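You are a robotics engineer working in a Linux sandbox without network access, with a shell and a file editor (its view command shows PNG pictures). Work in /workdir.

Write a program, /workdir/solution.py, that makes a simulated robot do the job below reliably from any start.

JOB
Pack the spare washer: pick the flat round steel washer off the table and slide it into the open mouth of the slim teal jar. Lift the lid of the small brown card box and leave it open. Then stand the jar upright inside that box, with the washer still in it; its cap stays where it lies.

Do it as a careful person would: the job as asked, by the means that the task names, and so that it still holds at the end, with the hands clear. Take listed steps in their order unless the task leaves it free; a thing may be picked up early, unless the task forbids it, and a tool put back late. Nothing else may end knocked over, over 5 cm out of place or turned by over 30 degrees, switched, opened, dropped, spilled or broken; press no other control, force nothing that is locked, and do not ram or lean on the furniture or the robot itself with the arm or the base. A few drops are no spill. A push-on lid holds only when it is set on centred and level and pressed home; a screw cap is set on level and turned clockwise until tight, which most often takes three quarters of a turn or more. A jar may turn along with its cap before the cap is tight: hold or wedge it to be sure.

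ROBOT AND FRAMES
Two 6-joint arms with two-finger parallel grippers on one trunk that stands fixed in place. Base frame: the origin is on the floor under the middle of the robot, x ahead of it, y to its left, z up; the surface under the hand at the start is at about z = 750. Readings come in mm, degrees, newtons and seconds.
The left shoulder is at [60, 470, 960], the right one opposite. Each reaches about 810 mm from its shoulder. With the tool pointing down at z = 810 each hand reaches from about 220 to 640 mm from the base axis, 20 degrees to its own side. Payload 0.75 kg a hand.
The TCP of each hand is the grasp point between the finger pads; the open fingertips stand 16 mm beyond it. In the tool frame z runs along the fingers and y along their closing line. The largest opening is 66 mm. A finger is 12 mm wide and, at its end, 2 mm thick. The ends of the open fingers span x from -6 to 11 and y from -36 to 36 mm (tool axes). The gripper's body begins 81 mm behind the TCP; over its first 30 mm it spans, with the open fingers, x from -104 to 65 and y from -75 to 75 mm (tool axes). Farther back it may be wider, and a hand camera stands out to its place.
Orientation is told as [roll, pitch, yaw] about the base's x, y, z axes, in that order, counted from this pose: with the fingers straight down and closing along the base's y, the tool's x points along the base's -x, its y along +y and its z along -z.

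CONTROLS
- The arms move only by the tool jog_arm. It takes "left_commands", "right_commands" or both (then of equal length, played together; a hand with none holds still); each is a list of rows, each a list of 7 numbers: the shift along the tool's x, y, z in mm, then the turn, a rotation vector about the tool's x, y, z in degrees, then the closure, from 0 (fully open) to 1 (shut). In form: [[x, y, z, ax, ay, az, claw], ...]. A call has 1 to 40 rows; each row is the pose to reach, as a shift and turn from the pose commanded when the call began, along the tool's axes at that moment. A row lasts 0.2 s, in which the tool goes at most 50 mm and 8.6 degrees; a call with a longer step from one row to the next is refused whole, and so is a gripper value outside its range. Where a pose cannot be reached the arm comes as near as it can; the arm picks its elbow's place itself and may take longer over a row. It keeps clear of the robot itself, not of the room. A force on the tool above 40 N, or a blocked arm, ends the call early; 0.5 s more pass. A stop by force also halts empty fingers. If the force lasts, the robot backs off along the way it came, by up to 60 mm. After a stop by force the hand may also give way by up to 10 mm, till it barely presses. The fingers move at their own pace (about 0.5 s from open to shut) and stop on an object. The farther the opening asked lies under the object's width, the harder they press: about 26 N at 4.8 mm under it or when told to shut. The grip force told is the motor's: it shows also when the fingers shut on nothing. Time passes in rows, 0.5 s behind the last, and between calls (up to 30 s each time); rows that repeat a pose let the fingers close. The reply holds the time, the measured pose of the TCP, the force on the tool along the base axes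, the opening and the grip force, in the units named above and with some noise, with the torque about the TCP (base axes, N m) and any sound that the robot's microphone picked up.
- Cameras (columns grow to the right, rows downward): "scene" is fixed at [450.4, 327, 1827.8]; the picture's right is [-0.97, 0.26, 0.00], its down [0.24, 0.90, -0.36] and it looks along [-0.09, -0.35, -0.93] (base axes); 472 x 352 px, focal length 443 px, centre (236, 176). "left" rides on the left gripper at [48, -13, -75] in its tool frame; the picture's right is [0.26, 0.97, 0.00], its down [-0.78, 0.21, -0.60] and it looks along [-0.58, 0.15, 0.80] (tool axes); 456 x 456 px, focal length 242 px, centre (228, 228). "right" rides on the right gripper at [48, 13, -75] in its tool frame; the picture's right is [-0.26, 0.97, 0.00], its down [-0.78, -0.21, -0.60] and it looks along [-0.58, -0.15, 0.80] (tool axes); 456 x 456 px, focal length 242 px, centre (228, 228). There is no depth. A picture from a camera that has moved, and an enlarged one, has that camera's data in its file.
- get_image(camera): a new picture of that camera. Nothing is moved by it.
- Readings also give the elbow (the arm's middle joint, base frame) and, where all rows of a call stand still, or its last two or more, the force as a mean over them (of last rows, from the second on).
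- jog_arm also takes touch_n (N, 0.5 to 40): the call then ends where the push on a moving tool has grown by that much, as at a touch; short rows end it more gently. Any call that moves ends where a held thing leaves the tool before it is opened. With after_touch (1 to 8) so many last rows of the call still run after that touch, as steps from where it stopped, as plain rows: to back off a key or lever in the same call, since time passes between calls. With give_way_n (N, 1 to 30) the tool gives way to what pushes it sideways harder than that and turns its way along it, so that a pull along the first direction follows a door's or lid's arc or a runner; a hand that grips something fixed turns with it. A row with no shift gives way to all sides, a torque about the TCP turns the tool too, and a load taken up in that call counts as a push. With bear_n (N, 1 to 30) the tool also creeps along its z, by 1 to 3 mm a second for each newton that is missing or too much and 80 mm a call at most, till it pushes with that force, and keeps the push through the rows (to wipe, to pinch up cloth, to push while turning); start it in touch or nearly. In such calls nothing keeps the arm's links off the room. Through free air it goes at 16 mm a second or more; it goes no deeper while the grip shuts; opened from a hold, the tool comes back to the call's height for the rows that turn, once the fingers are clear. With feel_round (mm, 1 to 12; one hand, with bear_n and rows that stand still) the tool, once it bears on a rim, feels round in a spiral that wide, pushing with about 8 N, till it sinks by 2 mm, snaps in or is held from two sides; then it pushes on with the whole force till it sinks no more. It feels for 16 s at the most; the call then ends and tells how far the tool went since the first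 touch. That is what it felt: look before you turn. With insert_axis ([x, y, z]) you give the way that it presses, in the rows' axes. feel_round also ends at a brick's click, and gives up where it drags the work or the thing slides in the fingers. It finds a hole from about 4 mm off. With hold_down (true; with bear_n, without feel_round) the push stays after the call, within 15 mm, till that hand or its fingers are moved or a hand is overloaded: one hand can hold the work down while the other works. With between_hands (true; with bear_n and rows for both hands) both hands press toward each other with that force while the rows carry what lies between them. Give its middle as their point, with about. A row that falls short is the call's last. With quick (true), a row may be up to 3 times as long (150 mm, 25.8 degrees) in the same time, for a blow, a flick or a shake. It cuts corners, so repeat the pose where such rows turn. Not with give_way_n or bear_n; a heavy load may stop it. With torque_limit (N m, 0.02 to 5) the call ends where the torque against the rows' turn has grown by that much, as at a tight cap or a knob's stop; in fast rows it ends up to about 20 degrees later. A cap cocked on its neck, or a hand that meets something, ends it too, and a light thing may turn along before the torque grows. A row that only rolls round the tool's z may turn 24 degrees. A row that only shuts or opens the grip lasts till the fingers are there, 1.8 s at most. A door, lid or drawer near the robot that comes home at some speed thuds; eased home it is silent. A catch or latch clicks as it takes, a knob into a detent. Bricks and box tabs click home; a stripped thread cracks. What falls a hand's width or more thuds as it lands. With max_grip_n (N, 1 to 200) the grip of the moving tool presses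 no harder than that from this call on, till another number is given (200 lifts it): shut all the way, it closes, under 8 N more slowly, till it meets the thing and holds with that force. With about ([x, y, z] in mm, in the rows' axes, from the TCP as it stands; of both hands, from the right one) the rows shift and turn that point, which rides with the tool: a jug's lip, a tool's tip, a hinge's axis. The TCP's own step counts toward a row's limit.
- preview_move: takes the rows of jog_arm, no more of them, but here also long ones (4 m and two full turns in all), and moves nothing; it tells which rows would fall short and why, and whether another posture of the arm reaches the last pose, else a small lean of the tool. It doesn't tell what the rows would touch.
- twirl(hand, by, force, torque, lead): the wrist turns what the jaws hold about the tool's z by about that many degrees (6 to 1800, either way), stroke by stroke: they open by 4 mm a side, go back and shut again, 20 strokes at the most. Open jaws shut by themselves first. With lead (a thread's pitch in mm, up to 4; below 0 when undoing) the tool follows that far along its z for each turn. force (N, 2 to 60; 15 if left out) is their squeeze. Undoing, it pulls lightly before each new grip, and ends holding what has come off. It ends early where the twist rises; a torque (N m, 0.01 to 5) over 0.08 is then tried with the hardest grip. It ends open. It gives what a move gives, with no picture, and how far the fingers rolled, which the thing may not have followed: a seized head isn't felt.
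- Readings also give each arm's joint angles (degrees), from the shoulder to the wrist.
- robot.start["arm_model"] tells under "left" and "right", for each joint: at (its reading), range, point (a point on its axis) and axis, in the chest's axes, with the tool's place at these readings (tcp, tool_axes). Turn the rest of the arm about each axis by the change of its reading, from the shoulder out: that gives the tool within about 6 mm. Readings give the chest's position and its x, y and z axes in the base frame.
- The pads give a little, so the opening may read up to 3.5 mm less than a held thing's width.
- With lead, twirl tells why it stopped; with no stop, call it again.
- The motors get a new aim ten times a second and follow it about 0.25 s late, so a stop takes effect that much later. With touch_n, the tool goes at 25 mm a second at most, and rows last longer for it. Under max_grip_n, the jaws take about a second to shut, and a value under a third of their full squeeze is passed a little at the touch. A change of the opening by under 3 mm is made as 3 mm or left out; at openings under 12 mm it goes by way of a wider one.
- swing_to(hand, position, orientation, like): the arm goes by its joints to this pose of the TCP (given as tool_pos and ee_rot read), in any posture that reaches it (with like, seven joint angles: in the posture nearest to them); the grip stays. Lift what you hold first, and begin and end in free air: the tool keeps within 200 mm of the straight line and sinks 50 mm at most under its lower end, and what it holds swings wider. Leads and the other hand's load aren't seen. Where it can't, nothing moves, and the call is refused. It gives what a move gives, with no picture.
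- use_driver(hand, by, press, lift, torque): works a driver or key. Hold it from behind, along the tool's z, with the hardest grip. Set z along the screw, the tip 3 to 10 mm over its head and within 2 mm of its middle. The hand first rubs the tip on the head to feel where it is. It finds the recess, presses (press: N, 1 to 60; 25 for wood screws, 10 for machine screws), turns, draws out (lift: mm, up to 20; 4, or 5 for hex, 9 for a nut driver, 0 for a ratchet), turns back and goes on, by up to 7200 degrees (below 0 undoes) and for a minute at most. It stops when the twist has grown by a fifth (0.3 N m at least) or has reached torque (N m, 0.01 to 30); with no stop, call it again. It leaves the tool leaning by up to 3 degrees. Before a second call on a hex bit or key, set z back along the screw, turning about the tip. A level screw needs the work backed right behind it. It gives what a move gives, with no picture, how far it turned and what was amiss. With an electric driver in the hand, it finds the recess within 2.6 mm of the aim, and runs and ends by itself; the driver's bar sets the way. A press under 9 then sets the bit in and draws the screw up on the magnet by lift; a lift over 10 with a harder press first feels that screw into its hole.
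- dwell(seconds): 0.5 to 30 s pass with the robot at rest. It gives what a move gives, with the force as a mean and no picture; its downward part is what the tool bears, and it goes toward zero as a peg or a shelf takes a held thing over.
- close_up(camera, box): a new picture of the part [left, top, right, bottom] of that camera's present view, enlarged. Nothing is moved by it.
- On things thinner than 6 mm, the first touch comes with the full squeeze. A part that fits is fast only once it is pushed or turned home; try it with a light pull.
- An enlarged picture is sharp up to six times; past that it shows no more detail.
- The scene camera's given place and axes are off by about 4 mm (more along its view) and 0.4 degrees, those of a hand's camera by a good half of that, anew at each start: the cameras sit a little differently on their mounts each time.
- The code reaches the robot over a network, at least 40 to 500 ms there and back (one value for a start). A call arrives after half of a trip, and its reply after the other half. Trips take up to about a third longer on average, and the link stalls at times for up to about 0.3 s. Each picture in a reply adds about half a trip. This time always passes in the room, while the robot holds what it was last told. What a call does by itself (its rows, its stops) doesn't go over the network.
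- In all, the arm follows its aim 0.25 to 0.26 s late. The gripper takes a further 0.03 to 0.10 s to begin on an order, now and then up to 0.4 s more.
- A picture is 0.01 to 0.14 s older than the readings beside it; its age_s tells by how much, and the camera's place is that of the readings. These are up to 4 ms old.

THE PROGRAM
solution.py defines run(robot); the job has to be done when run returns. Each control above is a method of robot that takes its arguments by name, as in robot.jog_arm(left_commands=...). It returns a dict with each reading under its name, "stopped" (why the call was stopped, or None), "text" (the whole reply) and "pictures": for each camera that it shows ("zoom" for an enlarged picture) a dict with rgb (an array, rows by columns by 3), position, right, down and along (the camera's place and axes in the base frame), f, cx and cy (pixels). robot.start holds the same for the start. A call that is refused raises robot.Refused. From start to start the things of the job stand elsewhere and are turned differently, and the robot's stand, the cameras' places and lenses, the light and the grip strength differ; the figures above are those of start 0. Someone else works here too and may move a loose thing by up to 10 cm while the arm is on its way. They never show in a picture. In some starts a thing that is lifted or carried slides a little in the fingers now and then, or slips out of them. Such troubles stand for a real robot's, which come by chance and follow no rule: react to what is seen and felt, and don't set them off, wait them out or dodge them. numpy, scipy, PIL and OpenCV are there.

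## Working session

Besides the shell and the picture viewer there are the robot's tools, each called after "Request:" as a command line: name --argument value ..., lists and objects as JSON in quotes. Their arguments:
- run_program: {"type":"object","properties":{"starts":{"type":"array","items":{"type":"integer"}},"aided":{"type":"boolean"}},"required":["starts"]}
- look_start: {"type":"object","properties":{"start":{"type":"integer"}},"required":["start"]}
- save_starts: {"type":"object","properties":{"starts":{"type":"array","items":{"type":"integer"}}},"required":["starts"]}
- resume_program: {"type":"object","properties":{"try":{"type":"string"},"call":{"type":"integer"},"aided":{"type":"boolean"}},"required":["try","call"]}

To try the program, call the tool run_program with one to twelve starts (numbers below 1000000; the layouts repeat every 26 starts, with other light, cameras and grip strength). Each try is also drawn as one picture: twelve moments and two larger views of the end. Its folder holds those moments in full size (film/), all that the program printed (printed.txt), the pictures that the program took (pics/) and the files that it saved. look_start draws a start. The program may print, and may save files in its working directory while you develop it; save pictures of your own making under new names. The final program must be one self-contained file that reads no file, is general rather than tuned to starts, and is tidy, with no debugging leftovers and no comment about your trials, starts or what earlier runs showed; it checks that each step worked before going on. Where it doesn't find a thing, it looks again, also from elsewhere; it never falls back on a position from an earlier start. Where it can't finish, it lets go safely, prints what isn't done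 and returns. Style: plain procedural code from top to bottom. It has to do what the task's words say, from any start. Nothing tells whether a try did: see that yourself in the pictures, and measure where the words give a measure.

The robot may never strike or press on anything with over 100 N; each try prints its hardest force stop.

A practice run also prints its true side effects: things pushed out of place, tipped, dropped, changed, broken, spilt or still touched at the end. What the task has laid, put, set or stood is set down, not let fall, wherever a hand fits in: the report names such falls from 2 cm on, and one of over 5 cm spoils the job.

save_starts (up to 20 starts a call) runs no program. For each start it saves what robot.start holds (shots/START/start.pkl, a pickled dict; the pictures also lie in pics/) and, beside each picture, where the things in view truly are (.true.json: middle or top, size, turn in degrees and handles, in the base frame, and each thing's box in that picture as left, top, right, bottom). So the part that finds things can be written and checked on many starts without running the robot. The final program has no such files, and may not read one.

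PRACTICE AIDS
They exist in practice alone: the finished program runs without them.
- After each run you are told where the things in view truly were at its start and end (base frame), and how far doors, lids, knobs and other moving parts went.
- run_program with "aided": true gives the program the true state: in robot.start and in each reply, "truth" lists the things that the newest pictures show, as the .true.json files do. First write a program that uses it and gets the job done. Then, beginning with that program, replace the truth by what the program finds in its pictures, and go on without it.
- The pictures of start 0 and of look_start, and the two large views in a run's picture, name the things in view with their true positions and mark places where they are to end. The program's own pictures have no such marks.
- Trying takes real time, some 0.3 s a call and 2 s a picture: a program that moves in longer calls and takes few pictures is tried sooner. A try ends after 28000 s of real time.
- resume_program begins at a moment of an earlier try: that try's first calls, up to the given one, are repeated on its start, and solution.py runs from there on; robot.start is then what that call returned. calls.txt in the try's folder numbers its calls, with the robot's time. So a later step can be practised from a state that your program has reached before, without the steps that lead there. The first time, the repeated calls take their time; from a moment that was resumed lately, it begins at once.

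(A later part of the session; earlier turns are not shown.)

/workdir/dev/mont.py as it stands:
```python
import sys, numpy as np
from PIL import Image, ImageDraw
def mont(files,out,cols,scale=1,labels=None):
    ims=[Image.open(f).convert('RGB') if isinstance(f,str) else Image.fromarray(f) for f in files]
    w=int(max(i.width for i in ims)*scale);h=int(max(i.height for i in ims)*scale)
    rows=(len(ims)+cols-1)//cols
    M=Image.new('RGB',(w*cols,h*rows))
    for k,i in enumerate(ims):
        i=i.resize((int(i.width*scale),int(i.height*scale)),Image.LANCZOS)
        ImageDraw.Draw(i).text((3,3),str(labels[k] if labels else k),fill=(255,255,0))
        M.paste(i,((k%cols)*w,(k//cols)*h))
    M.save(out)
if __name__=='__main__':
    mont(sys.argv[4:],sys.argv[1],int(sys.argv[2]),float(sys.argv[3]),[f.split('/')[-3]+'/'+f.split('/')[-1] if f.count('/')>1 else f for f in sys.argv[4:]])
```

```bash
cd /workdir; cat > dev/lib1.py <<'E'
import pickle
import numpy as np
from scipy.spatial.transform import Rotation as Rot
np.set_printoptions(precision=1, suppress=True, linewidth=200)
R0 = np.diag([-1.0, 1.0, -1.0])
SIDE = {'left': -1.0, 'right': 1.0}
UP, OFF, FORE, HAND = 300.0, 59.55, 300.0, 199.8
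LO = np.array([-175, -104, 2, -175, -105, -175.]); HI = np.array([175, 70, 178, 175, 126, 175.])
S = {}
LOG = []
def rx(a): c, s = np.cos(np.radians(a)), np.sin(np.radians(a)); return np.array([[1, 0, 0], [0, c, -s], [0, s, c]])
def ry(a): c, s = np.cos(np.radians(a)), np.sin(np.radians(a)); return np.array([[c, 0, s], [0, 1, 0], [-s, 0, c]])
def rz(a): c, s = np.cos(np.radians(a)), np.sin(np.radians(a)); return np.array([[c, -s, 0], [s, c, 0], [0, 0, 1]])
def shoulder(h): return np.array([60.0, -470.0*SIDE[h], 960.0])
def fk(h, q):
    s = SIDE[h]
    A = rz(s*q[0]) @ ry(q[1]); B = A @ ry(q[2]); R = B @ rz(s*q[3]) @ ry(q[4]) @ rz(s*q[5])
    return shoulder(h) + A @ [OFF, 0, UP] + B[:, 2]*FORE + R[:, 2]*HAND, R
def ik(h, p, R, near=None):
    s = SIDE[h]
    w = np.asarray(p, float) - R[:, 2]*HAND - shoulder(h)
    r = np.hypot(w[0], w[1]); d = np.hypot(r, w[2]); L = np.hypot(UP, OFF); e = np.degrees(np.arctan2(OFF, UP))
    c = (d*d - L*L - FORE*FORE)/(2*L*FORE)
    if abs(c) > 1: return None
    bend = np.arccos(c)
    q1 = np.degrees(np.arctan2(r, w[2]) - np.arctan2(FORE*np.sin(bend), L+FORE*np.cos(bend))) - e
    q2 = np.degrees(bend) + e
    q0 = np.degrees(np.arctan2(w[1], w[0]))
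    M = (rz(q0) @ ry(q1+q2)).T @ R
    a, b, g = np.degrees([np.arctan2(M[1, 2], M[0, 2]), np.arccos(np.clip(M[2, 2], -1, 1)), np.arctan2(M[2, 1], -M[2, 0])])
    q = np.array([s*q0, q1, q2, s*a, b, s*g])
    if near is not None:
        alt = q.copy(); alt[3] = (q[3]+360) % 360-180; alt[5] = (q[5]+360) % 360-180; alt[4] = -q[4]
        if np.abs(alt-near).sum() < np.abs(q-near).sum(): q = alt
    return q
def rot_of(rpy): return Rot.from_euler('xyz', rpy, degrees=True).as_matrix() @ R0
def rpy_of(R): return Rot.from_matrix(R @ R0).as_euler('xyz', degrees=True)
def pose(h): return np.array(S['r'][h+'_tool_pos'], float), rot_of(S['r'][h+'_ee_rot'])
def joints(h): return np.delete(np.array(S['r'][h+'_joint angles'], float), 2)
def keep(tag, r, **kw):
    if 'left_tool_pos' in r: S['r'] = r
    LOG.append((tag, r, kw)); return r
def show(h, tag=''):
    r = S['r']
    print(tag, r['time_s'], r[h+'_tool_pos'], r[h+'_ee_rot'], 'F', r[h+'_contact_force'], 'T', r[h+'_wrist_torque'], 'o', r[h+'_opening'], r[h+'_grip_force'], 'q', joints(h), r['stopped'])
def swing(robot, h, p, R):
    q = ik(h, p, R)
    r = keep('swing', robot.swing_to(hand=h, position=[*map(float, p)], orientation=[*map(float, rpy_of(R))], like=[*map(float, np.insert(q, 2, 0))]), h=h, cmd=(p, R))
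    S[h] = (np.array(p, float), R)
    return r
def send(robot, h, poses, claw=0.0, **kw):
    p0, Ra = S[h]
    rows = [[*map(float, Ra.T @ (p-p0)), *map(float, Rot.from_matrix(Ra.T @ R).as_rotvec(degrees=True)), claw] for p, R in poses]
    r = keep('go', robot.jog_arm(**{h+'_commands': rows}, **kw), h=h, cmd=poses[-1], path=poses)
    S[h] = poses[-1]
    return r
def go(robot, h, p, R, claw=0.0, step=30, hold=1, **kw):
    p0, Ra = S[h]
    p = np.array(p, float); w = Rot.from_matrix(Ra.T @ R).as_rotvec(degrees=True)
    n = int(min(38, max(1, np.ceil(np.linalg.norm(p-p0)/step), np.ceil(np.linalg.norm(w)/7))))
    return send(robot, h, [(p0+(p-p0)*k/n, Ra @ Rot.from_rotvec(w*k/n, degrees=True).as_matrix()) for k in list(range(1, n+1))+[n]*hold], claw, **kw)
def project(c, P):
    v = np.asarray(P, float) - c['position']
    return np.stack([c['cx'] + c['f']*(v@c['right'])/(v@c['along']), c['cy'] + c['f']*(v@c['down'])/(v@c['along'])], -1)
def dump(): pickle.dump(LOG, open('log.pkl', 'wb'))
E
cat dev/lib1.py > solution.py; cat >> solution.py <<'E'
def run(robot):
    keep('start', robot.start)
    T = {t['name']: t for t in robot.start['truth']}
    h = 'left'
    b = np.array(T['bolt box lid']['centre'])
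    print(joints(h), ik(h, *pose(h)))
    swing(robot, h, np.array([330, 330, 1080.]), rot_of([0, 0, -20])); show(h)
    print(S['r']['text'][:300])
    def lag():
        qc = ik(h, *S[h]); qm = ik(h, *pose(h))
        print('lag', np.round(qc-qm, 2).tolist(), 'q', qm, S['r']['left_contact_force'], S['r']['left_wrist_torque'])
    lag()
    for base in [(np.array([400, 330, 900.]), rot_of([0, 0, -20])), (np.array([620, 330, 900.]), rot_of([0, -20, -20]))]:
        go(robot, h, *base); lag()
        q0 = ik(h, *base)
        for d in [3, 3.5, 3, 2.5, 2, 1.5, 1, 0, -1, -1.2, -1.4, -3, 0]:
            go(robot, h, *fk(h, q0+d)); print(d, end=' '); lag()
        keep('dwell', robot.dwell(seconds=3)); lag()
    dump()
E
```

```text
(no output)
```

Request:
run_program --starts '[1,12]' --aided true

```text
start 1: the program ran to its end; ended at 42 s after 31 calls; force stops 0; side effects: none; picture: runs/004_start1/film.png
truly, at the start (base frame, mm): washer middle [555.0, -142.0, 751.0], turned 112.0 degrees; bolt box lid middle [651.0, 269.0, 801.0], turned to -0.0 degrees (shut 0.0, open 130.0); teal ribbed jar middle [450.0, 74.0, 847.0], turned -41.0 degrees
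truly, at the end (base frame, mm): washer middle [555.0, -142.0, 751.0], turned 112.0 degrees; bolt box lid middle [651.0, 269.0, 801.0], turned to -0.0 degrees (shut 0.0, open 130.0); teal ribbed jar middle [450.0, 74.0, 847.0], turned -41.0 degrees; bolt box middle [655.0, 269.0, 775.0], turned -89.0 degrees; tumbler middle [700.0, 546.0, 796.0], turned -90.0 degrees; vice jaw middle [390.0, 630.0, 820.0], slid to 0.0 (shut 0.0, open 80.0); vice screw bar middle [315.0, 630.0, 796.0], turned to 0.0 degrees (shut 0.0, open 200.0)
truly, parts that move: bolt box lid turns from 0 (shut) to 130 (open) degrees: -0 at the start, -0 to -0 on the way, -0 at the end; vice jaw slides from 0 (shut) to 80 (open) mm: 0 at the start, 0 to 0 on the way, 0 at the end; vice screw bar turns from 0 (shut) to 200 (open) degrees: 0 at the start, 0 to 0 on the way, 0 at the end
.02] q [ 21.5   9.9 110.1  -0.9  59.9   1.4] [-0.1, 0.2, -8.4] [0.04, 0.36, 0.1]
-1.2 lag [-0.12, -1.95, -0.67, -0.15, -0.39, -0.04] q [ 21.3   9.8 109.7  -1.   59.8   1.2] [-1.3, -1.3, -7.5] [0.03, 0.29, 0.08]
-1.4 lag [-0.06, -2.11, -0.44, -0.23, -0.57, -0.05] q [ 21.    9.8 109.3  -1.2  59.8   1. ] [-0.4, 0.1, -7.0] [0.01, 0.32, 0.05]
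-3 lag [-0.39, -2.16, -0.48, 0.06, -0.4, -0.32] q [ 19.8   8.2 107.7  -3.1  58.1  -0.3] [-0.3, -1.1, -7.3] [0.02, 0.35, 0.06]
0 lag [0.12, -0.19, 0.23, 0.12, 0.06, 0.16] q [ 22.3   9.3 110.   -0.1  60.6   2.2] [2.4, -1.0, 5.8] [-0.01, -0.3, -0.08]
lag [0.13, -0.24, 0.18, 0.11, 0.05, 0.07] q [ 22.3   9.3 110.1  -0.1  60.6   2.3] [2.0, -0.1, 4.9] [0.04, -0.18, -0.06]
lag [-0.23, -0.35, -0.76, 0.19, -0.39, -0.0] q [13.5 35.4 71.8  2.7 54.4 -8. ] [-18.9, 3.5, 0.7] [0.13, 0.14, 0.01]
3 lag [0.22, -0.16, -0.01, -0.02, 0.12, 0.33] q [16.  38.2 74.1  5.9 56.9 -5.4] [3.6, 0.1, 4.3] [0.02, -0.37, -0.03]
3.5 lag [0.13, -0.13, -0.3, 0.24, 0.42, 0.17] q [16.6 38.7 74.9  6.1 57.1 -4.7] [3.9, -0.7, 4.2] [0.1, -0.09, -0.07]
3 lag [-0.23, -0.83, -0.3, -0.27, -0.39, -0.22] q [16.5 38.9 74.4  6.1 57.4 -4.8] [-19.8, 5.0, 0.2] [-0.17, -0.26, 0.13]
2.5 lag [-0.26, -1.28, -0.82, 0.05, 0.08, -0.33] q [16.  38.9 74.4  5.3 56.4 -5.2] [-3.8, 1.5, -1.0] [-0.03, 0.37, 0.01]
2 lag [-0.17, -1.79, -0.53, 0.04, -0.42, -0.33] q [15.4 38.9 73.6  4.8 56.4 -5.7] [-7.5, 1.0, -2.1] [-0.02, 0.34, 0.07]
1.5 lag [-0.21, -2.33, -0.36, 0.11, -0.52, -0.39] q [14.9 38.9 72.9  4.2 56.  -6.1] [2.8, -0.9, -4.1] [-0.03, 0.36, 0.04]
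1 lag [-0.22, -2.68, -0.77, 0.04, -0.35, -0.44] q [14.5 38.8 72.8  3.8 55.4 -6.6] [-0.5, 0.5, -7.7] [-0.07, 0.22, 0.08]
0 lag [-0.22, -2.73, -0.85, 0.01, -0.15, -0.18] q [13.5 37.8 71.9  2.8 54.1 -7.9] [-1.3, -0.4, -7.5] [-0.01, 0.37, -0.04]
-1 lag [-0.22, -2.58, -0.99, -0.02, -0.2, -0.41] q [12.5 36.7 71.1  1.9 53.2 -8.6] [-1.3, 0.5, -7.4] [-0.04, 0.32, 0.06]
-1.2 lag [-0.17, -2.62, -0.51, 0.08, 0.02, -0.32] q [12.2 36.5 70.4  1.6 52.8 -8.9] [14.5, -4.3, -3.3] [0.13, 0.33, -0.02]
-1.4 lag [-0.16, -2.69, -0.58, -0.03, -0.11, -0.12] q [12.  36.4 70.3  1.5 52.7 -9.3] [7.5, -2.5, -4.8] [-0.01, 0.38, 0.03]
-3 lag [-0.3, -2.54, -0.81, 0.02, 0.01, -0.4] q [ 10.5  34.6  68.9  -0.2  51.  -10.6] [8.4, -2.6, -4.1] [-0.08, 0.36, 0.04]
0 lag [0.08, -0.33, -0.15, 0.3, 0.1, 0.1] q [13.2 35.4 71.2  2.5 53.9 -8.1] [4.9, -0.3, 5.8] [0.12, 0.11, -0.04]
lag [0.08, -0.33, -0.15, 0.3, 0.1, 0.1] q [13.2 35.4 71.2  2.5 53.9 -8.1] [4.0, -1.1, 5.3] [0.13, 0.11, -0.05]

start 12: the program ran to its end; ended at 41 s after 31 calls; force stops 0; side effects: none; picture: runs/004_start12/film.png
truly, at the start (base frame, mm): washer middle [464.0, -126.0, 751.0], turned 160.0 degrees; teal jar top [353.0, 2.0, 754.0], turned 102.0 degrees; bolt box lid middle [668.0, 216.0, 801.0], turned to -0.0 degrees (shut 0.0, open 130.0); teal ribbed jar middle [353.0, 2.0, 847.0], turned 102.0 degrees; spares box top [666.0, 212.0, 754.0], turned 152.0 degrees
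truly, at the end (base frame, mm): washer middle [464.0, -126.0, 751.0], turned 160.0 degrees; teal jar top [353.0, 2.0, 754.0], turned 102.0 degrees; bolt box lid middle [668.0, 216.0, 801.0], turned to -0.0 degrees (shut 0.0, open 130.0); teal ribbed jar middle [353.0, 2.0, 847.0], turned 102.0 degrees; spares box top [666.0, 212.0, 754.0], turned 152.0 degrees; bolt box middle [666.0, 212.0, 775.0], turned 152.0 degrees; tumbler middle [549.0, 600.0, 796.0], turned -90.0 degrees; microfibre cloth middle [801.0, 649.0, 753.0], its own corners [[621.0, 803.0, 754.0], [648.0, 481.0, 753.0], [970.0, 501.0, 754.0], [944.0, 823.0, 753.0]], 100% lying open; teal ribbed jar cap middle [600.0, -50.0, 760.0], turned -90.0 degrees
truly, parts that move: bolt box lid turns from 0 (shut) to 130 (open) degrees: -0 at the start, -0 to -0 on the way, -0 at the end; vice jaw slides from 0 (shut) to 80 (open) mm: 0 at the start, 0 to 0 on the way, 0 at the end
0.06] q [ 21.6  10.2 110.1  -0.8  59.9   1.4] [-0.2, 0.2, -7.1] [0.08, 0.39, 0.09]
-1.2 lag [-0.13, -2.05, -0.77, -0.27, -0.29, 0.1] q [ 21.3   9.9 109.8  -0.9  59.7   1.1] [-2.2, 0.0, -7.9] [0.03, 0.29, 0.09]
-1.4 lag [-0.11, -2.18, -0.65, -0.12, -0.19, 0.03] q [ 21.1   9.9 109.5  -1.3  59.4   0.9] [0.0, 1.1, -9.2] [-0.05, 0.11, 0.03]
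-3 lag [0.19, -1.92, -1.16, -0.44, -0.15, 0.32] q [ 19.2   8.  108.4  -2.6  57.8  -0.9] [-0.4, -1.4, -8.1] [0.06, 0.44, 0.09]
0 lag [0.33, -0.01, 0.12, 0.01, 0.19, 0.33] q [ 22.    9.1 110.1  -0.   60.5   2.1] [0.9, 1.0, 4.2] [-0.09, -0.42, -0.07]
lag [0.28, -0.18, 0.18, 0.0, -0.01, 0.28] q [ 22.1   9.3 110.1  -0.   60.7   2.1] [-0.2, 0.7, 3.0] [-0.08, -0.43, -0.08]
lag [-0.2, -0.34, -0.81, -0.05, -0.47, -0.12] q [13.4 35.4 71.9  2.9 54.5 -7.9] [-21.9, 4.7, 0.1] [0.16, 0.27, -0.01]
3 lag [-0.03, -0.15, -0.32, 0.21, 0.64, 0.09] q [16.3 38.2 74.4  5.6 56.4 -5.1] [3.5, -0.6, 4.7] [0.02, -0.38, -0.06]
3.5 lag [-0.09, -0.24, -0.31, 0.17, 0.35, -0.01] q [16.8 38.8 74.9  6.2 57.1 -4.5] [-2.2, 1.3, 2.6] [-0.2, -0.38, 0.05]
3 lag [-0.39, -0.69, -0.89, 0.08, -0.01, -0.43] q [16.6 38.8 75.   5.8 57.  -4.6] [-7.3, 1.8, 1.4] [0.03, 0.46, 0.04]
2.5 lag [-0.39, -1.24, -0.87, 0.12, -0.39, -0.53] q [16.1 38.8 74.4  5.2 56.9 -5. ] [-9.2, 2.7, -1.5] [0.07, 0.46, 0.01]
2 lag [-0.15, -1.77, -1.35, -0.34, 0.16, -0.05] q [15.4 38.9 74.4  5.2 55.8 -6. ] [-5.7, 1.0, -3.6] [-0.01, 0.42, 0.03]
1.5 lag [-0.29, -2.27, -1.11, 0.14, -0.03, -0.55] q [15.  38.9 73.7  4.2 55.5 -6. ] [-5.7, 1.5, -5.7] [0.0, 0.33, 0.01]
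1 lag [-0.21, -2.6, -1.05, -0.13, -0.08, 0.17] q [14.4 38.7 73.1  4.  55.1 -7.2] [-2.4, 0.5, -8.2] [-0.09, 0.13, 0.02]
0 lag [-0.22, -2.87, -0.48, -0.05, -0.69, -0.16] q [13.5 38.  71.5  2.9 54.7 -7.9] [0.7, -0.6, -7.2] [0.0, 0.35, 0.06]
-1 lag [-0.24, -2.61, -0.94, -0.02, -0.63, -0.23] q [12.5 36.7 71.   1.9 53.6 -8.8] [-0.7, -0.8, -8.3] [-0.02, 0.47, 0.05]
-1.2 lag [-0.08, -2.76, -0.7, -0.2, -0.59, 0.05] q [12.1 36.6 70.6  1.9 53.4 -9.3] [2.0, -2.1, -5.9] [0.03, 0.4, 0.03]
-1.4 lag [-0.06, -2.73, -0.85, -0.43, -0.37, 0.15] q [11.9 36.4 70.5  1.9 53.  -9.6] [-1.7, -0.3, -7.5] [-0.01, 0.35, 0.03]
-3 lag [-0.23, -2.82, -0.9, -0.13, -0.24, -0.19] q [ 10.5  34.9  69.   -0.   51.2 -10.8] [-0.6, -0.3, -8.2] [-0.01, 0.41, 0.07]
0 lag [0.21, -0.07, -0.33, 0.1, 0.42, 0.24] q [13.  35.2 71.4  2.8 53.6 -8.3] [4.0, 0.1, 5.2] [0.02, -0.42, 0.0]
lag [0.2, -0.05, -0.36, 0.1, 0.43, 0.24] q [13.  35.1 71.4  2.8 53.6 -8.3] [3.0, 0.0, 5.0] [-0.03, -0.47, -0.05]
```

```bash
cd /workdir; head -22 runs/004_start1/printed.txt | cut -c1-220
```

```text
[ 49.4   4.   71.3   0.  105.4  49.3] [ 49.4   4.   71.4  -0.  105.3  49.4]
 1.3 [332.3, 327.4, 1072.2] [0.3, 1.8, -19.8] F [11.6, -7.6, 6.4] T [0.09, 0.3, 0.01] o 65.9 0.0 q [27.7 -8.7 97.4  0.  93.1  7.8] None
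time_s: 1.3
left_tool_pos: [332.3, 327.4, 1072.2]
left_ee_rot: [0.3, 1.8, -19.8]
left_contact_force: [11.6, -7.6, 6.4]
left_wrist_torque: [0.09, 0.3, 0.01]
left_opening: 65.9
left_grip_force: 0.0
left_joint angles: [27.7, -8.7, 0.0, 97.4, 0.0, 93.1, 7.8]
left_elbow: [72.1, 463.9, 1265.9]
right_tool_
lag [-0.27, -1.75, 0.29, 0.05, -0.37, -0.46] q [27.7 -8.6 97.4 -0.1 93.   7.9] [11.6, -7.6, 6.4] [0.09, 0.3, 0.01]
lag [-0.32, 0.08, -0.05, 0.22, -0.14, -0.43] q [ 22.7   9.  110.3  -0.2  60.8   2.8] [2.1, -2.1, 6.4] [0.03, 0.33, 0.09]
3 lag [0.49, -0.04, 0.02, 0.03, 0.22, 0.59] q [ 24.9  12.1 113.2   3.   63.4   4.8] [2.4, 0.0, 3.0] [-0.09, -0.36, -0.08]
3.5 lag [0.32, -0.04, -0.07, 0.14, 0.06, 0.31] q [ 25.6  12.6 113.8   3.4  64.1   5.6] [0.5, 0.6, 3.7] [-0.04, -0.35, -0.08]
3 lag [-0.09, -0.56, -0.57, -0.01, -0.45, -0.25] q [ 25.5  12.7 113.8   3.   64.1   5.6] [-9.0, 3.0, 0.0] [0.08, 0.34, 0.08]
2.5 lag [-0.22, -1.05, -0.77, 0.01, -0.12, -0.12] q [ 25.1  12.6 113.5   2.5  63.3   5. ] [-3.8, -0.3, -4.1] [0.1, 0.34, 0.03]
2 lag [-0.15, -1.63, -0.51, -0.04, -0.35, -0.16] q [ 24.5  12.7 112.8   2.   63.    4.5] [-3.8, 0.0, -6.3] [0.06, 0.33, 0.08]
1.5 lag [-0.19, -1.88, -0.63, 0.04, -0.32, -0.08] q [ 24.1  12.5 112.4   1.5  62.5   4. ] [-1.9, -0.8, -7.5] [0.01, 0.25, 0.12]
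1 lag [-0.14, -1.88, -0.73, -0.28, -0.43, -0.11] q [ 23.5  12.  112.    1.3  62.1   3.5] [-1.3, -1.4, -7.2] [0.06, 0.34, 0.08]
0 lag [-0.17, -1.77, -0.75, -0.14, -0.07, -0.2] q [ 22.5  10.9 111.    0.1  60.7   2.6] [-1.8, -0.8, -7.6] [-0.05, 0.14, 0.08]
```

```bash
cd /workdir; cat >> dev/lib1.py <<'E'
def zoom_on(robot, cam, c, pts, margin=25, **kw):
    u = project(c, pts); H, W = c['rgb'].shape[:2]
    m = (u.min(0)+u.max(0))/2; half = max((u.max(0)-u.min(0))[0]/2, (u.max(0)-u.min(0))[1]/2*W/H)+margin
    half = min(max(half, W/12), W/2); hh = half*H/W
    m = np.clip(m, [half, hh], [W-half, H-hh])
    return keep('zoom', robot.close_up(camera=cam, box=[int(m[0]-half), int(m[1]-hh), int(m[0]+half), int(m[1]+hh)]), **kw)
def aim(h, eye_from, target, yaw, pitch, dist, roll=0):
    R = rz(yaw) @ ry(pitch) @ rx(roll) @ R0
    return np.array(target) - R[:, 2]*dist, R
def reach(robot, h, p, R, claw=0.0, n=2):
    go(robot, h, p, R, claw)
    for k in range(n):
        pm, Rm = pose(h); pc, Rc = S[h]
        if np.linalg.norm(pm-p) < 3: break
        go(robot, h, pc+p-pm, R @ Rm.T @ Rc, claw)
E
cat dev/lib1.py > solution.py; cat >> solution.py <<'E'
def run(robot):
    keep('start', robot.start)
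    T = {t['name']: t for t in robot.start['truth']}
    h = 'left'
    L = T['bolt box lid']
    b = np.array(L['centre']); j = np.array(T['teal ribbed jar']['centre'])
    corners = [b+[x, y, z] for x in (-60, 60) for y in (-60, 60) for z in (-50, 0)]
    sc = robot.start['pictures']['scene']
    zoom_on(robot, 'scene', sc, corners, 5)
    zoom_on(robot, 'scene', sc, [j+[0, 0, 100], j-[0, 0, 100]], 20)
    az = np.degrees(np.arctan2(b[1]-470, b[0]-60))
    swing(robot, h, np.array([330, 330, 1080.]), rot_of([0, 0, -20]))
    for yaw, pitch, dist, roll in [(az, -15, 200, 0), (az, -15, 100, 0), (az, -30, 50, 0), (az, -50, 70, 0), (az+50, -15, 80, 0), (az+90, 0, 60, -20), (az+90, 0, 150, -10),  (az, -15, 100, 0), (az-50, -15, 80, 0), (az-90, 0, 60, 20), (az-90, 0, 150, 10), (az, -15, 200, 0)]:
        p, R = aim(h, None, b, yaw, pitch, dist, roll)
        if ik(h, p, R) is None: print('no', yaw, pitch); continue
        reach(robot, h, p, R); show(h)
        r = keep('img', robot.get_image(camera=h))
        zoom_on(robot, h, r['pictures'][h], corners, 0, state=S['r'])
    dump()
E
```

```text
(no output)
```

Request:
run_program --starts '[3,2,16]' --aided true

```text
start 3: the program ran to its end; ended at 45 s after 60 calls; force stops 0; side effects: none; picture: runs/005_start3/film.png
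truly, at the start (base frame, mm): washer middle [310.0, -155.0, 751.0], turned 127.0 degrees; bolt box lid middle [564.0, 327.0, 801.0], turned to -0.0 degrees (shut 0.0, open 130.0); teal ribbed jar middle [394.0, 164.0, 847.0], turned -78.0 degrees; spares box top [568.0, 328.0, 754.0], turned -70.0 degrees; bolt box middle [568.0, 328.0, 775.0], turned -70.0 degrees
truly, at the end (base frame, mm): washer middle [310.0, -155.0, 751.0], turned 127.0 degrees; bolt box lid middle [564.0, 327.0, 801.0], turned to -0.0 degrees (shut 0.0, open 130.0); teal ribbed jar middle [394.0, 164.0, 847.0], turned -78.0 degrees; spares box top [568.0, 328.0, 754.0], turned -70.0 degrees; bolt box middle [568.0, 328.0, 775.0], turned -70.0 degrees; teal ribbed jar cap middle [600.0, -50.0, 760.0], turned -90.0 degrees; tumbler middle [500.0, 660.0, 796.0], turned -90.0 degrees
truly, parts that move: bolt box lid turns from 0 (shut) to 130 (open) degrees: -0 at the start, -0 to -0 on the way, -0 at the end
 4.4 [514.4, 342.0, 992.0] [-0.1, -14.6, -15.9] F [-11.8, 2.7, -3.6] T [0.11, 0.15, 0.04] o 66.1 0.0 q [15.7 13.2 87.   0.2 65.2 -0.3] None
 8.1 [539.1, 333.2, 896.2] [-0.1, -14.9, -15.7] F [-12.7, 3.1, -1.1] T [0.1, 0.12, -0.02] o 66.1 0.1 q [15.9 23.3 90.9  0.1 51.   0.1] None
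 11.6 [538.3, 332.6, 840.1] [-0.2, -29.5, -16.1] F [7.0, -1.4, -1.6] T [0.08, 0.37, 0.0] o 66.1 0.0 q [ 15.9  23.4 107.8   0.9  19.3  -1. ] None
 14.2 [513.1, 341.8, 846.1] [0.0, -50.1, -15.5] F [12.6, -3.6, -8.5] T [0.07, 0.4, 0.06] o 66.1 0.0 q [ 16.   18.8 127.9   1.4 -16.7  -1. ] None
 18.3 [547.6, 316.1, 878.1] [0.3, -14.8, 34.3] F [-15.4, 6.5, 0.6] T [-0.08, -0.35, -0.12] o 66.1 0.0 q [  22.4   31.    81.7  165.6  -60.1 -117. ] None
 22.1 [541.7, 329.8, 848.3] [-18.7, -2.7, 73.6] F [12.9, -5.3, -5.9] T [0.15, 0.29, -0.08] o 66.1 0.1 q [ 17.4  26.4  96.9 175.4 -38.1 -86.3] None
 25.4 [539.0, 324.5, 938.5] [-8.7, -3.9, 73.7] F [15.7, -6.6, -1.2] T [0.18, 0.23, -0.04] o 66.1 0.1 q [ 18.6  24.7  79.2 175.5 -67.6 -86.6] None
 31.3 [536.8, 320.7, 890.3] [3.1, -14.1, -16.8] F [11.7, -5.9, -4.9] T [0.12, 0.33, -0.03] o 66.1 0.0 q [  18.8   24.5   90.1  175.4  -51.6 -175.3] None
 33.8 [536.8, 320.7, 890.6] [3.1, -14.1, -16.8] F [10.5, -2.8, -5.2] T [-0.12, -0.14, 0.03] o 66.1 0.1 q [  18.8   24.4   90.1  175.4  -51.6 -175.3] None
 39.1 [599.6, 331.0, 867.3] [19.5, -0.5, -21.3] F [26.1, -10.2, -2.2] T [0.03, 0.38, 0.17] o 66.1 0.0 q [  21.3   46.7   56.1  160.   -77.5 -175.5] None
 41.6 [597.6, 328.5, 868.5] [20.1, -1.0, -22.2] F [25.7, -10.4, -1.5] T [0.06, 0.36, 0.16] o 66.1 0.1 q [  21.8   45.7   57.9  159.2  -76.2 -175.3] None
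 45.2 [525.0, 290.4, 1003.2] [2.5, -15.8, -16.2] F [18.9, -6.8, 3.4] T [0.18, 0.35, 0.01] o 66.1 0.0 q [  22.9   17.5   78.8  175.4  -68.3 -171.9] None

start 2: the program ran to its end; ended at 45 s after 56 calls; force stops 0; side effects: none; picture: runs/005_start2/film.png
truly, at the start (base frame, mm): washer middle [400.0, -43.0, 751.0], turned -11.0 degrees; teal jar top [377.0, 153.0, 754.0], turned -127.0 degrees; bolt box lid middle [529.0, 310.0, 801.0], turned to -0.0 degrees (shut 0.0, open 130.0); teal ribbed jar middle [377.0, 153.0, 847.0], turned -127.0 degrees; spares box top [528.0, 314.0, 754.0], turned 21.0 degrees; bolt box middle [528.0, 314.0, 775.0], turned 21.0 degrees
truly, at the end (base frame, mm): washer middle [400.0, -43.0, 751.0], turned -11.0 degrees; teal jar top [377.0, 153.0, 754.0], turned -127.0 degrees; bolt box lid middle [529.0, 310.0, 801.0], turned to -0.0 degrees (shut 0.0, open 130.0); teal ribbed jar middle [377.0, 153.0, 847.0], turned -127.0 degrees; spares box top [528.0, 314.0, 754.0], turned 21.0 degrees; bolt box middle [528.0, 314.0, 775.0], turned 21.0 degrees; teal ribbed jar cap middle [650.0, -50.0, 760.0], turned -90.0 degrees
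truly, parts that move: bolt box lid turns from 0 (shut) to 130 (open) degrees: -0 at the start, -0 to -0 on the way, -0 at the end
 4.5 [479.8, 327.7, 992.7] [0.2, -14.7, -18.9] F [-14.7, 5.6, -3.0] T [0.03, 0.47, 0.02] o 66.0 0.1 q [18.8  7.7 94.4 -0.2 63.1 -0.1] None
 6.4 [502.8, 317.7, 896.8] [-0.1, -14.6, -18.8] F [2.7, -1.5, 6.7] T [0.08, 0.42, 0.02] o 66.0 0.0 q [18.9 18.3 98.7  0.1 48.5  0. ] None
 8.2 [505.1, 318.0, 842.9] [0.2, -29.4, -18.9] F [2.9, -1.1, 7.1] T [0.07, 0.46, 0.05] o 66.0 0.0 q [ 18.9  19.2 114.4  -0.5  17.    0.4] None
 11.0 [478.1, 327.9, 845.2] [0.0, -49.9, -18.6] F [9.3, -2.5, -11.5] T [-0.05, -0.01, 0.08] o 66.0 0.1 q [ 18.9  15.5 134.2   0.7 -19.6  -0.6] None
 15.3 [511.5, 299.7, 877.8] [0.0, -14.9, 31.5] F [-14.7, 6.2, 0.1] T [-0.03, -0.24, -0.14] o 66.0 0.0 q [  25.8   25.8   90.6  165.   -56.3 -115.2] None
 19.3 [507.0, 313.4, 849.8] [-18.8, -2.5, 70.9] F [17.2, -7.8, -4.4] T [0.2, 0.39, -0.02] o 66.0 0.1 q [ 20.5  21.9 104.3 175.3 -35.1 -85.8] None
 23.0 [504.2, 307.8, 943.2] [-9.2, -3.8, 70.5] F [19.1, -7.7, 1.1] T [0.06, 0.42, 0.05] o 66.0 0.0 q [ 21.8  18.9  87.5 175.5 -64.7 -86.5] None
 29.0 [502.8, 306.7, 890.7] [3.0, -14.2, -19.9] F [14.9, -6.4, -3.2] T [0.05, 0.34, 0.06] o 66.0 0.0 q [  21.7   19.7   97.8  175.5  -48.6 -175.4] None
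 31.8 [502.9, 306.9, 890.8] [3.0, -14.2, -19.9] F [15.7, -5.1, -4.4] T [-0.06, 0.11, 0.01] o 66.0 0.1 q [  21.7   19.7   97.8  175.4  -48.6 -175.4] None
 37.8 [576.4, 317.5, 863.8] [21.2, 1.5, -25.0] F [25.5, -11.4, -2.1] T [0.09, 0.35, 0.21] o 66.0 0.2 q [  24.2   43.7   62.9  158.   -75.7 -175.2] None
 40.6 [574.9, 315.0, 863.9] [21.6, 1.3, -26.0] F [25.7, -11.9, -2.8] T [0.1, 0.37, 0.22] o 66.0 0.1 q [  24.6   43.1   64.1  157.6  -74.7 -175.4] None
 44.7 [493.8, 273.4, 1002.2] [2.4, -15.7, -19.4] F [17.1, -7.2, 1.5] T [0.18, 0.17, -0.04] o 66.0 0.1 q [  26.2   13.2   85.3  175.4  -66.3 -171.7] None

start 16: the program ran to its end; ended at 65 s after 56 calls; force stops 0; side effects: none; picture: runs/005_start16/film.png
truly, at the start (base frame, mm): washer middle [446.0, -258.0, 751.0], turned -172.0 degrees; teal jar top [352.0, -74.0, 754.0], turned -175.0 degrees; bolt box lid middle [514.0, 340.0, 801.0], turned to -0.0 degrees (shut 0.0, open 130.0); teal ribbed jar middle [352.0, -74.0, 847.0], turned -175.0 degrees
truly, at the end (base frame, mm): washer middle [446.0, -258.0, 751.0], turned -172.0 degrees; bolt box lid middle [514.0, 340.0, 801.0], turned to -0.0 degrees (shut 0.0, open 130.0); teal ribbed jar middle [352.0, -74.0, 847.0], turned -175.0 degrees; spares box top [517.0, 342.0, 754.0], turned -62.0 degrees; bolt box middle [517.0, 342.0, 775.0], turned -62.0 degrees; tumbler middle [550.0, 604.0, 796.0], turned -90.0 degrees; teal ribbed jar cap middle [650.0, 0.0, 760.0], turned -90.0 degrees
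truly, parts that move: bolt box lid turns from 0 (shut) to 130 (open) degrees: -0 at the start, -0 to -0 on the way, -0 at the end
 6.2 [463.0, 354.6, 991.6] [-0.1, -14.5, -15.9] F [-8.8, 0.8, -0.4] T [0.16, 0.22, 0.0] o 65.9 0.2 q [ 15.9   3.5 100.2   0.1  61.9  -0.1] None
 9.2 [488.4, 347.9, 896.9] [-0.1, -14.8, -15.8] F [2.4, 1.3, 7.2] T [0.11, 0.4, -0.03] o 65.9 0.1 q [ 15.8  14.4 104.7   0.1  46.2  -0.2] None
 12.1 [488.9, 347.3, 843.5] [0.0, -29.7, -16.1] F [1.2, -0.5, 7.3] T [0.16, 0.33, -0.04] o 65.9 0.1 q [ 15.9  15.7 120.2   0.6  14.5  -0.8] None
 16.2 [462.5, 354.5, 845.9] [-0.1, -50.0, -16.0] F [8.9, -1.6, -10.4] T [0.04, 0.11, -0.05] o 65.9 0.1 q [ 15.9  12.9 139.1  -0.4 -21.9   0.3] None
 21.9 [496.8, 328.1, 877.0] [0.0, -14.8, 34.2] F [-13.4, 5.3, -0.8] T [-0.09, -0.28, -0.15] o 65.9 0.0 q [  23.4   22.    97.   164.5  -54.  -114.1] None
 27.8 [491.0, 343.7, 848.6] [-19.2, -2.2, 74.7] F [14.7, -5.0, -5.1] T [0.38, 0.3, -0.18] o 65.9 0.1 q [ 17.6  18.3 110.7 174.8 -31.9 -84.3] None
 33.2 [487.3, 339.3, 940.5] [-9.3, -4.0, 74.2] F [1.7, -2.0, -8.7] T [0.13, -0.34, -0.1] o 65.9 0.0 q [ 19.   14.3  94.9 175.  -61.7 -85.1] None
 41.3 [487.8, 338.4, 890.2] [3.3, -14.4, -17.2] F [0.3, -1.1, -9.4] T [0.43, -0.21, -0.2] o 65.9 0.0 q [  18.7   15.6  104.3  174.9  -46.  -175. ] None
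 45.8 [487.7, 337.5, 890.6] [3.3, -14.5, -17.3] F [7.1, -1.8, -5.5] T [0.25, 0.2, -0.03] o 65.9 0.0 q [  18.8   15.6  104.2  174.9  -46.  -175. ] None
 53.8 [571.2, 346.2, 862.8] [22.6, 2.1, -24.2] F [22.9, -8.8, -2.9] T [0.06, 0.31, 0.19] o 65.9 0.0 q [  22.    40.9   68.6  156.2  -73.2 -175.1] None
 58.4 [569.0, 342.5, 864.0] [22.9, 1.9, -25.5] F [14.6, -6.9, -4.2] T [0.04, 0.23, 0.14] o 65.9 0.0 q [  22.6   40.2   69.8  155.8  -72.2 -175.4] None
 64.0 [477.6, 301.0, 1004.4] [2.5, -16.1, -16.5] F [16.2, -6.2, 2.2] T [0.39, 0.17, -0.06] o 65.9 0.1 q [  24.     8.1   92.   175.   -64.4 -170.6] None
```

```bash
cd /workdir; cd runs/005_start3/pics; ls *zoom.png | tr '\n' ' '; python3 /workdir/dev/mont.py /workdir/dev/m1.png 4 1 $(ls *zoom.png | head -8)
```

```text
001_zoom.png 002_zoom.png 007_zoom.png 013_zoom.png 019_zoom.png 023_zoom.png 028_zoom.png 033_zoom.png 039_zoom.png 045_zoom.png 050_zoom.png 056_zoom.png 062_zoom.png 067_zoom.png 
```

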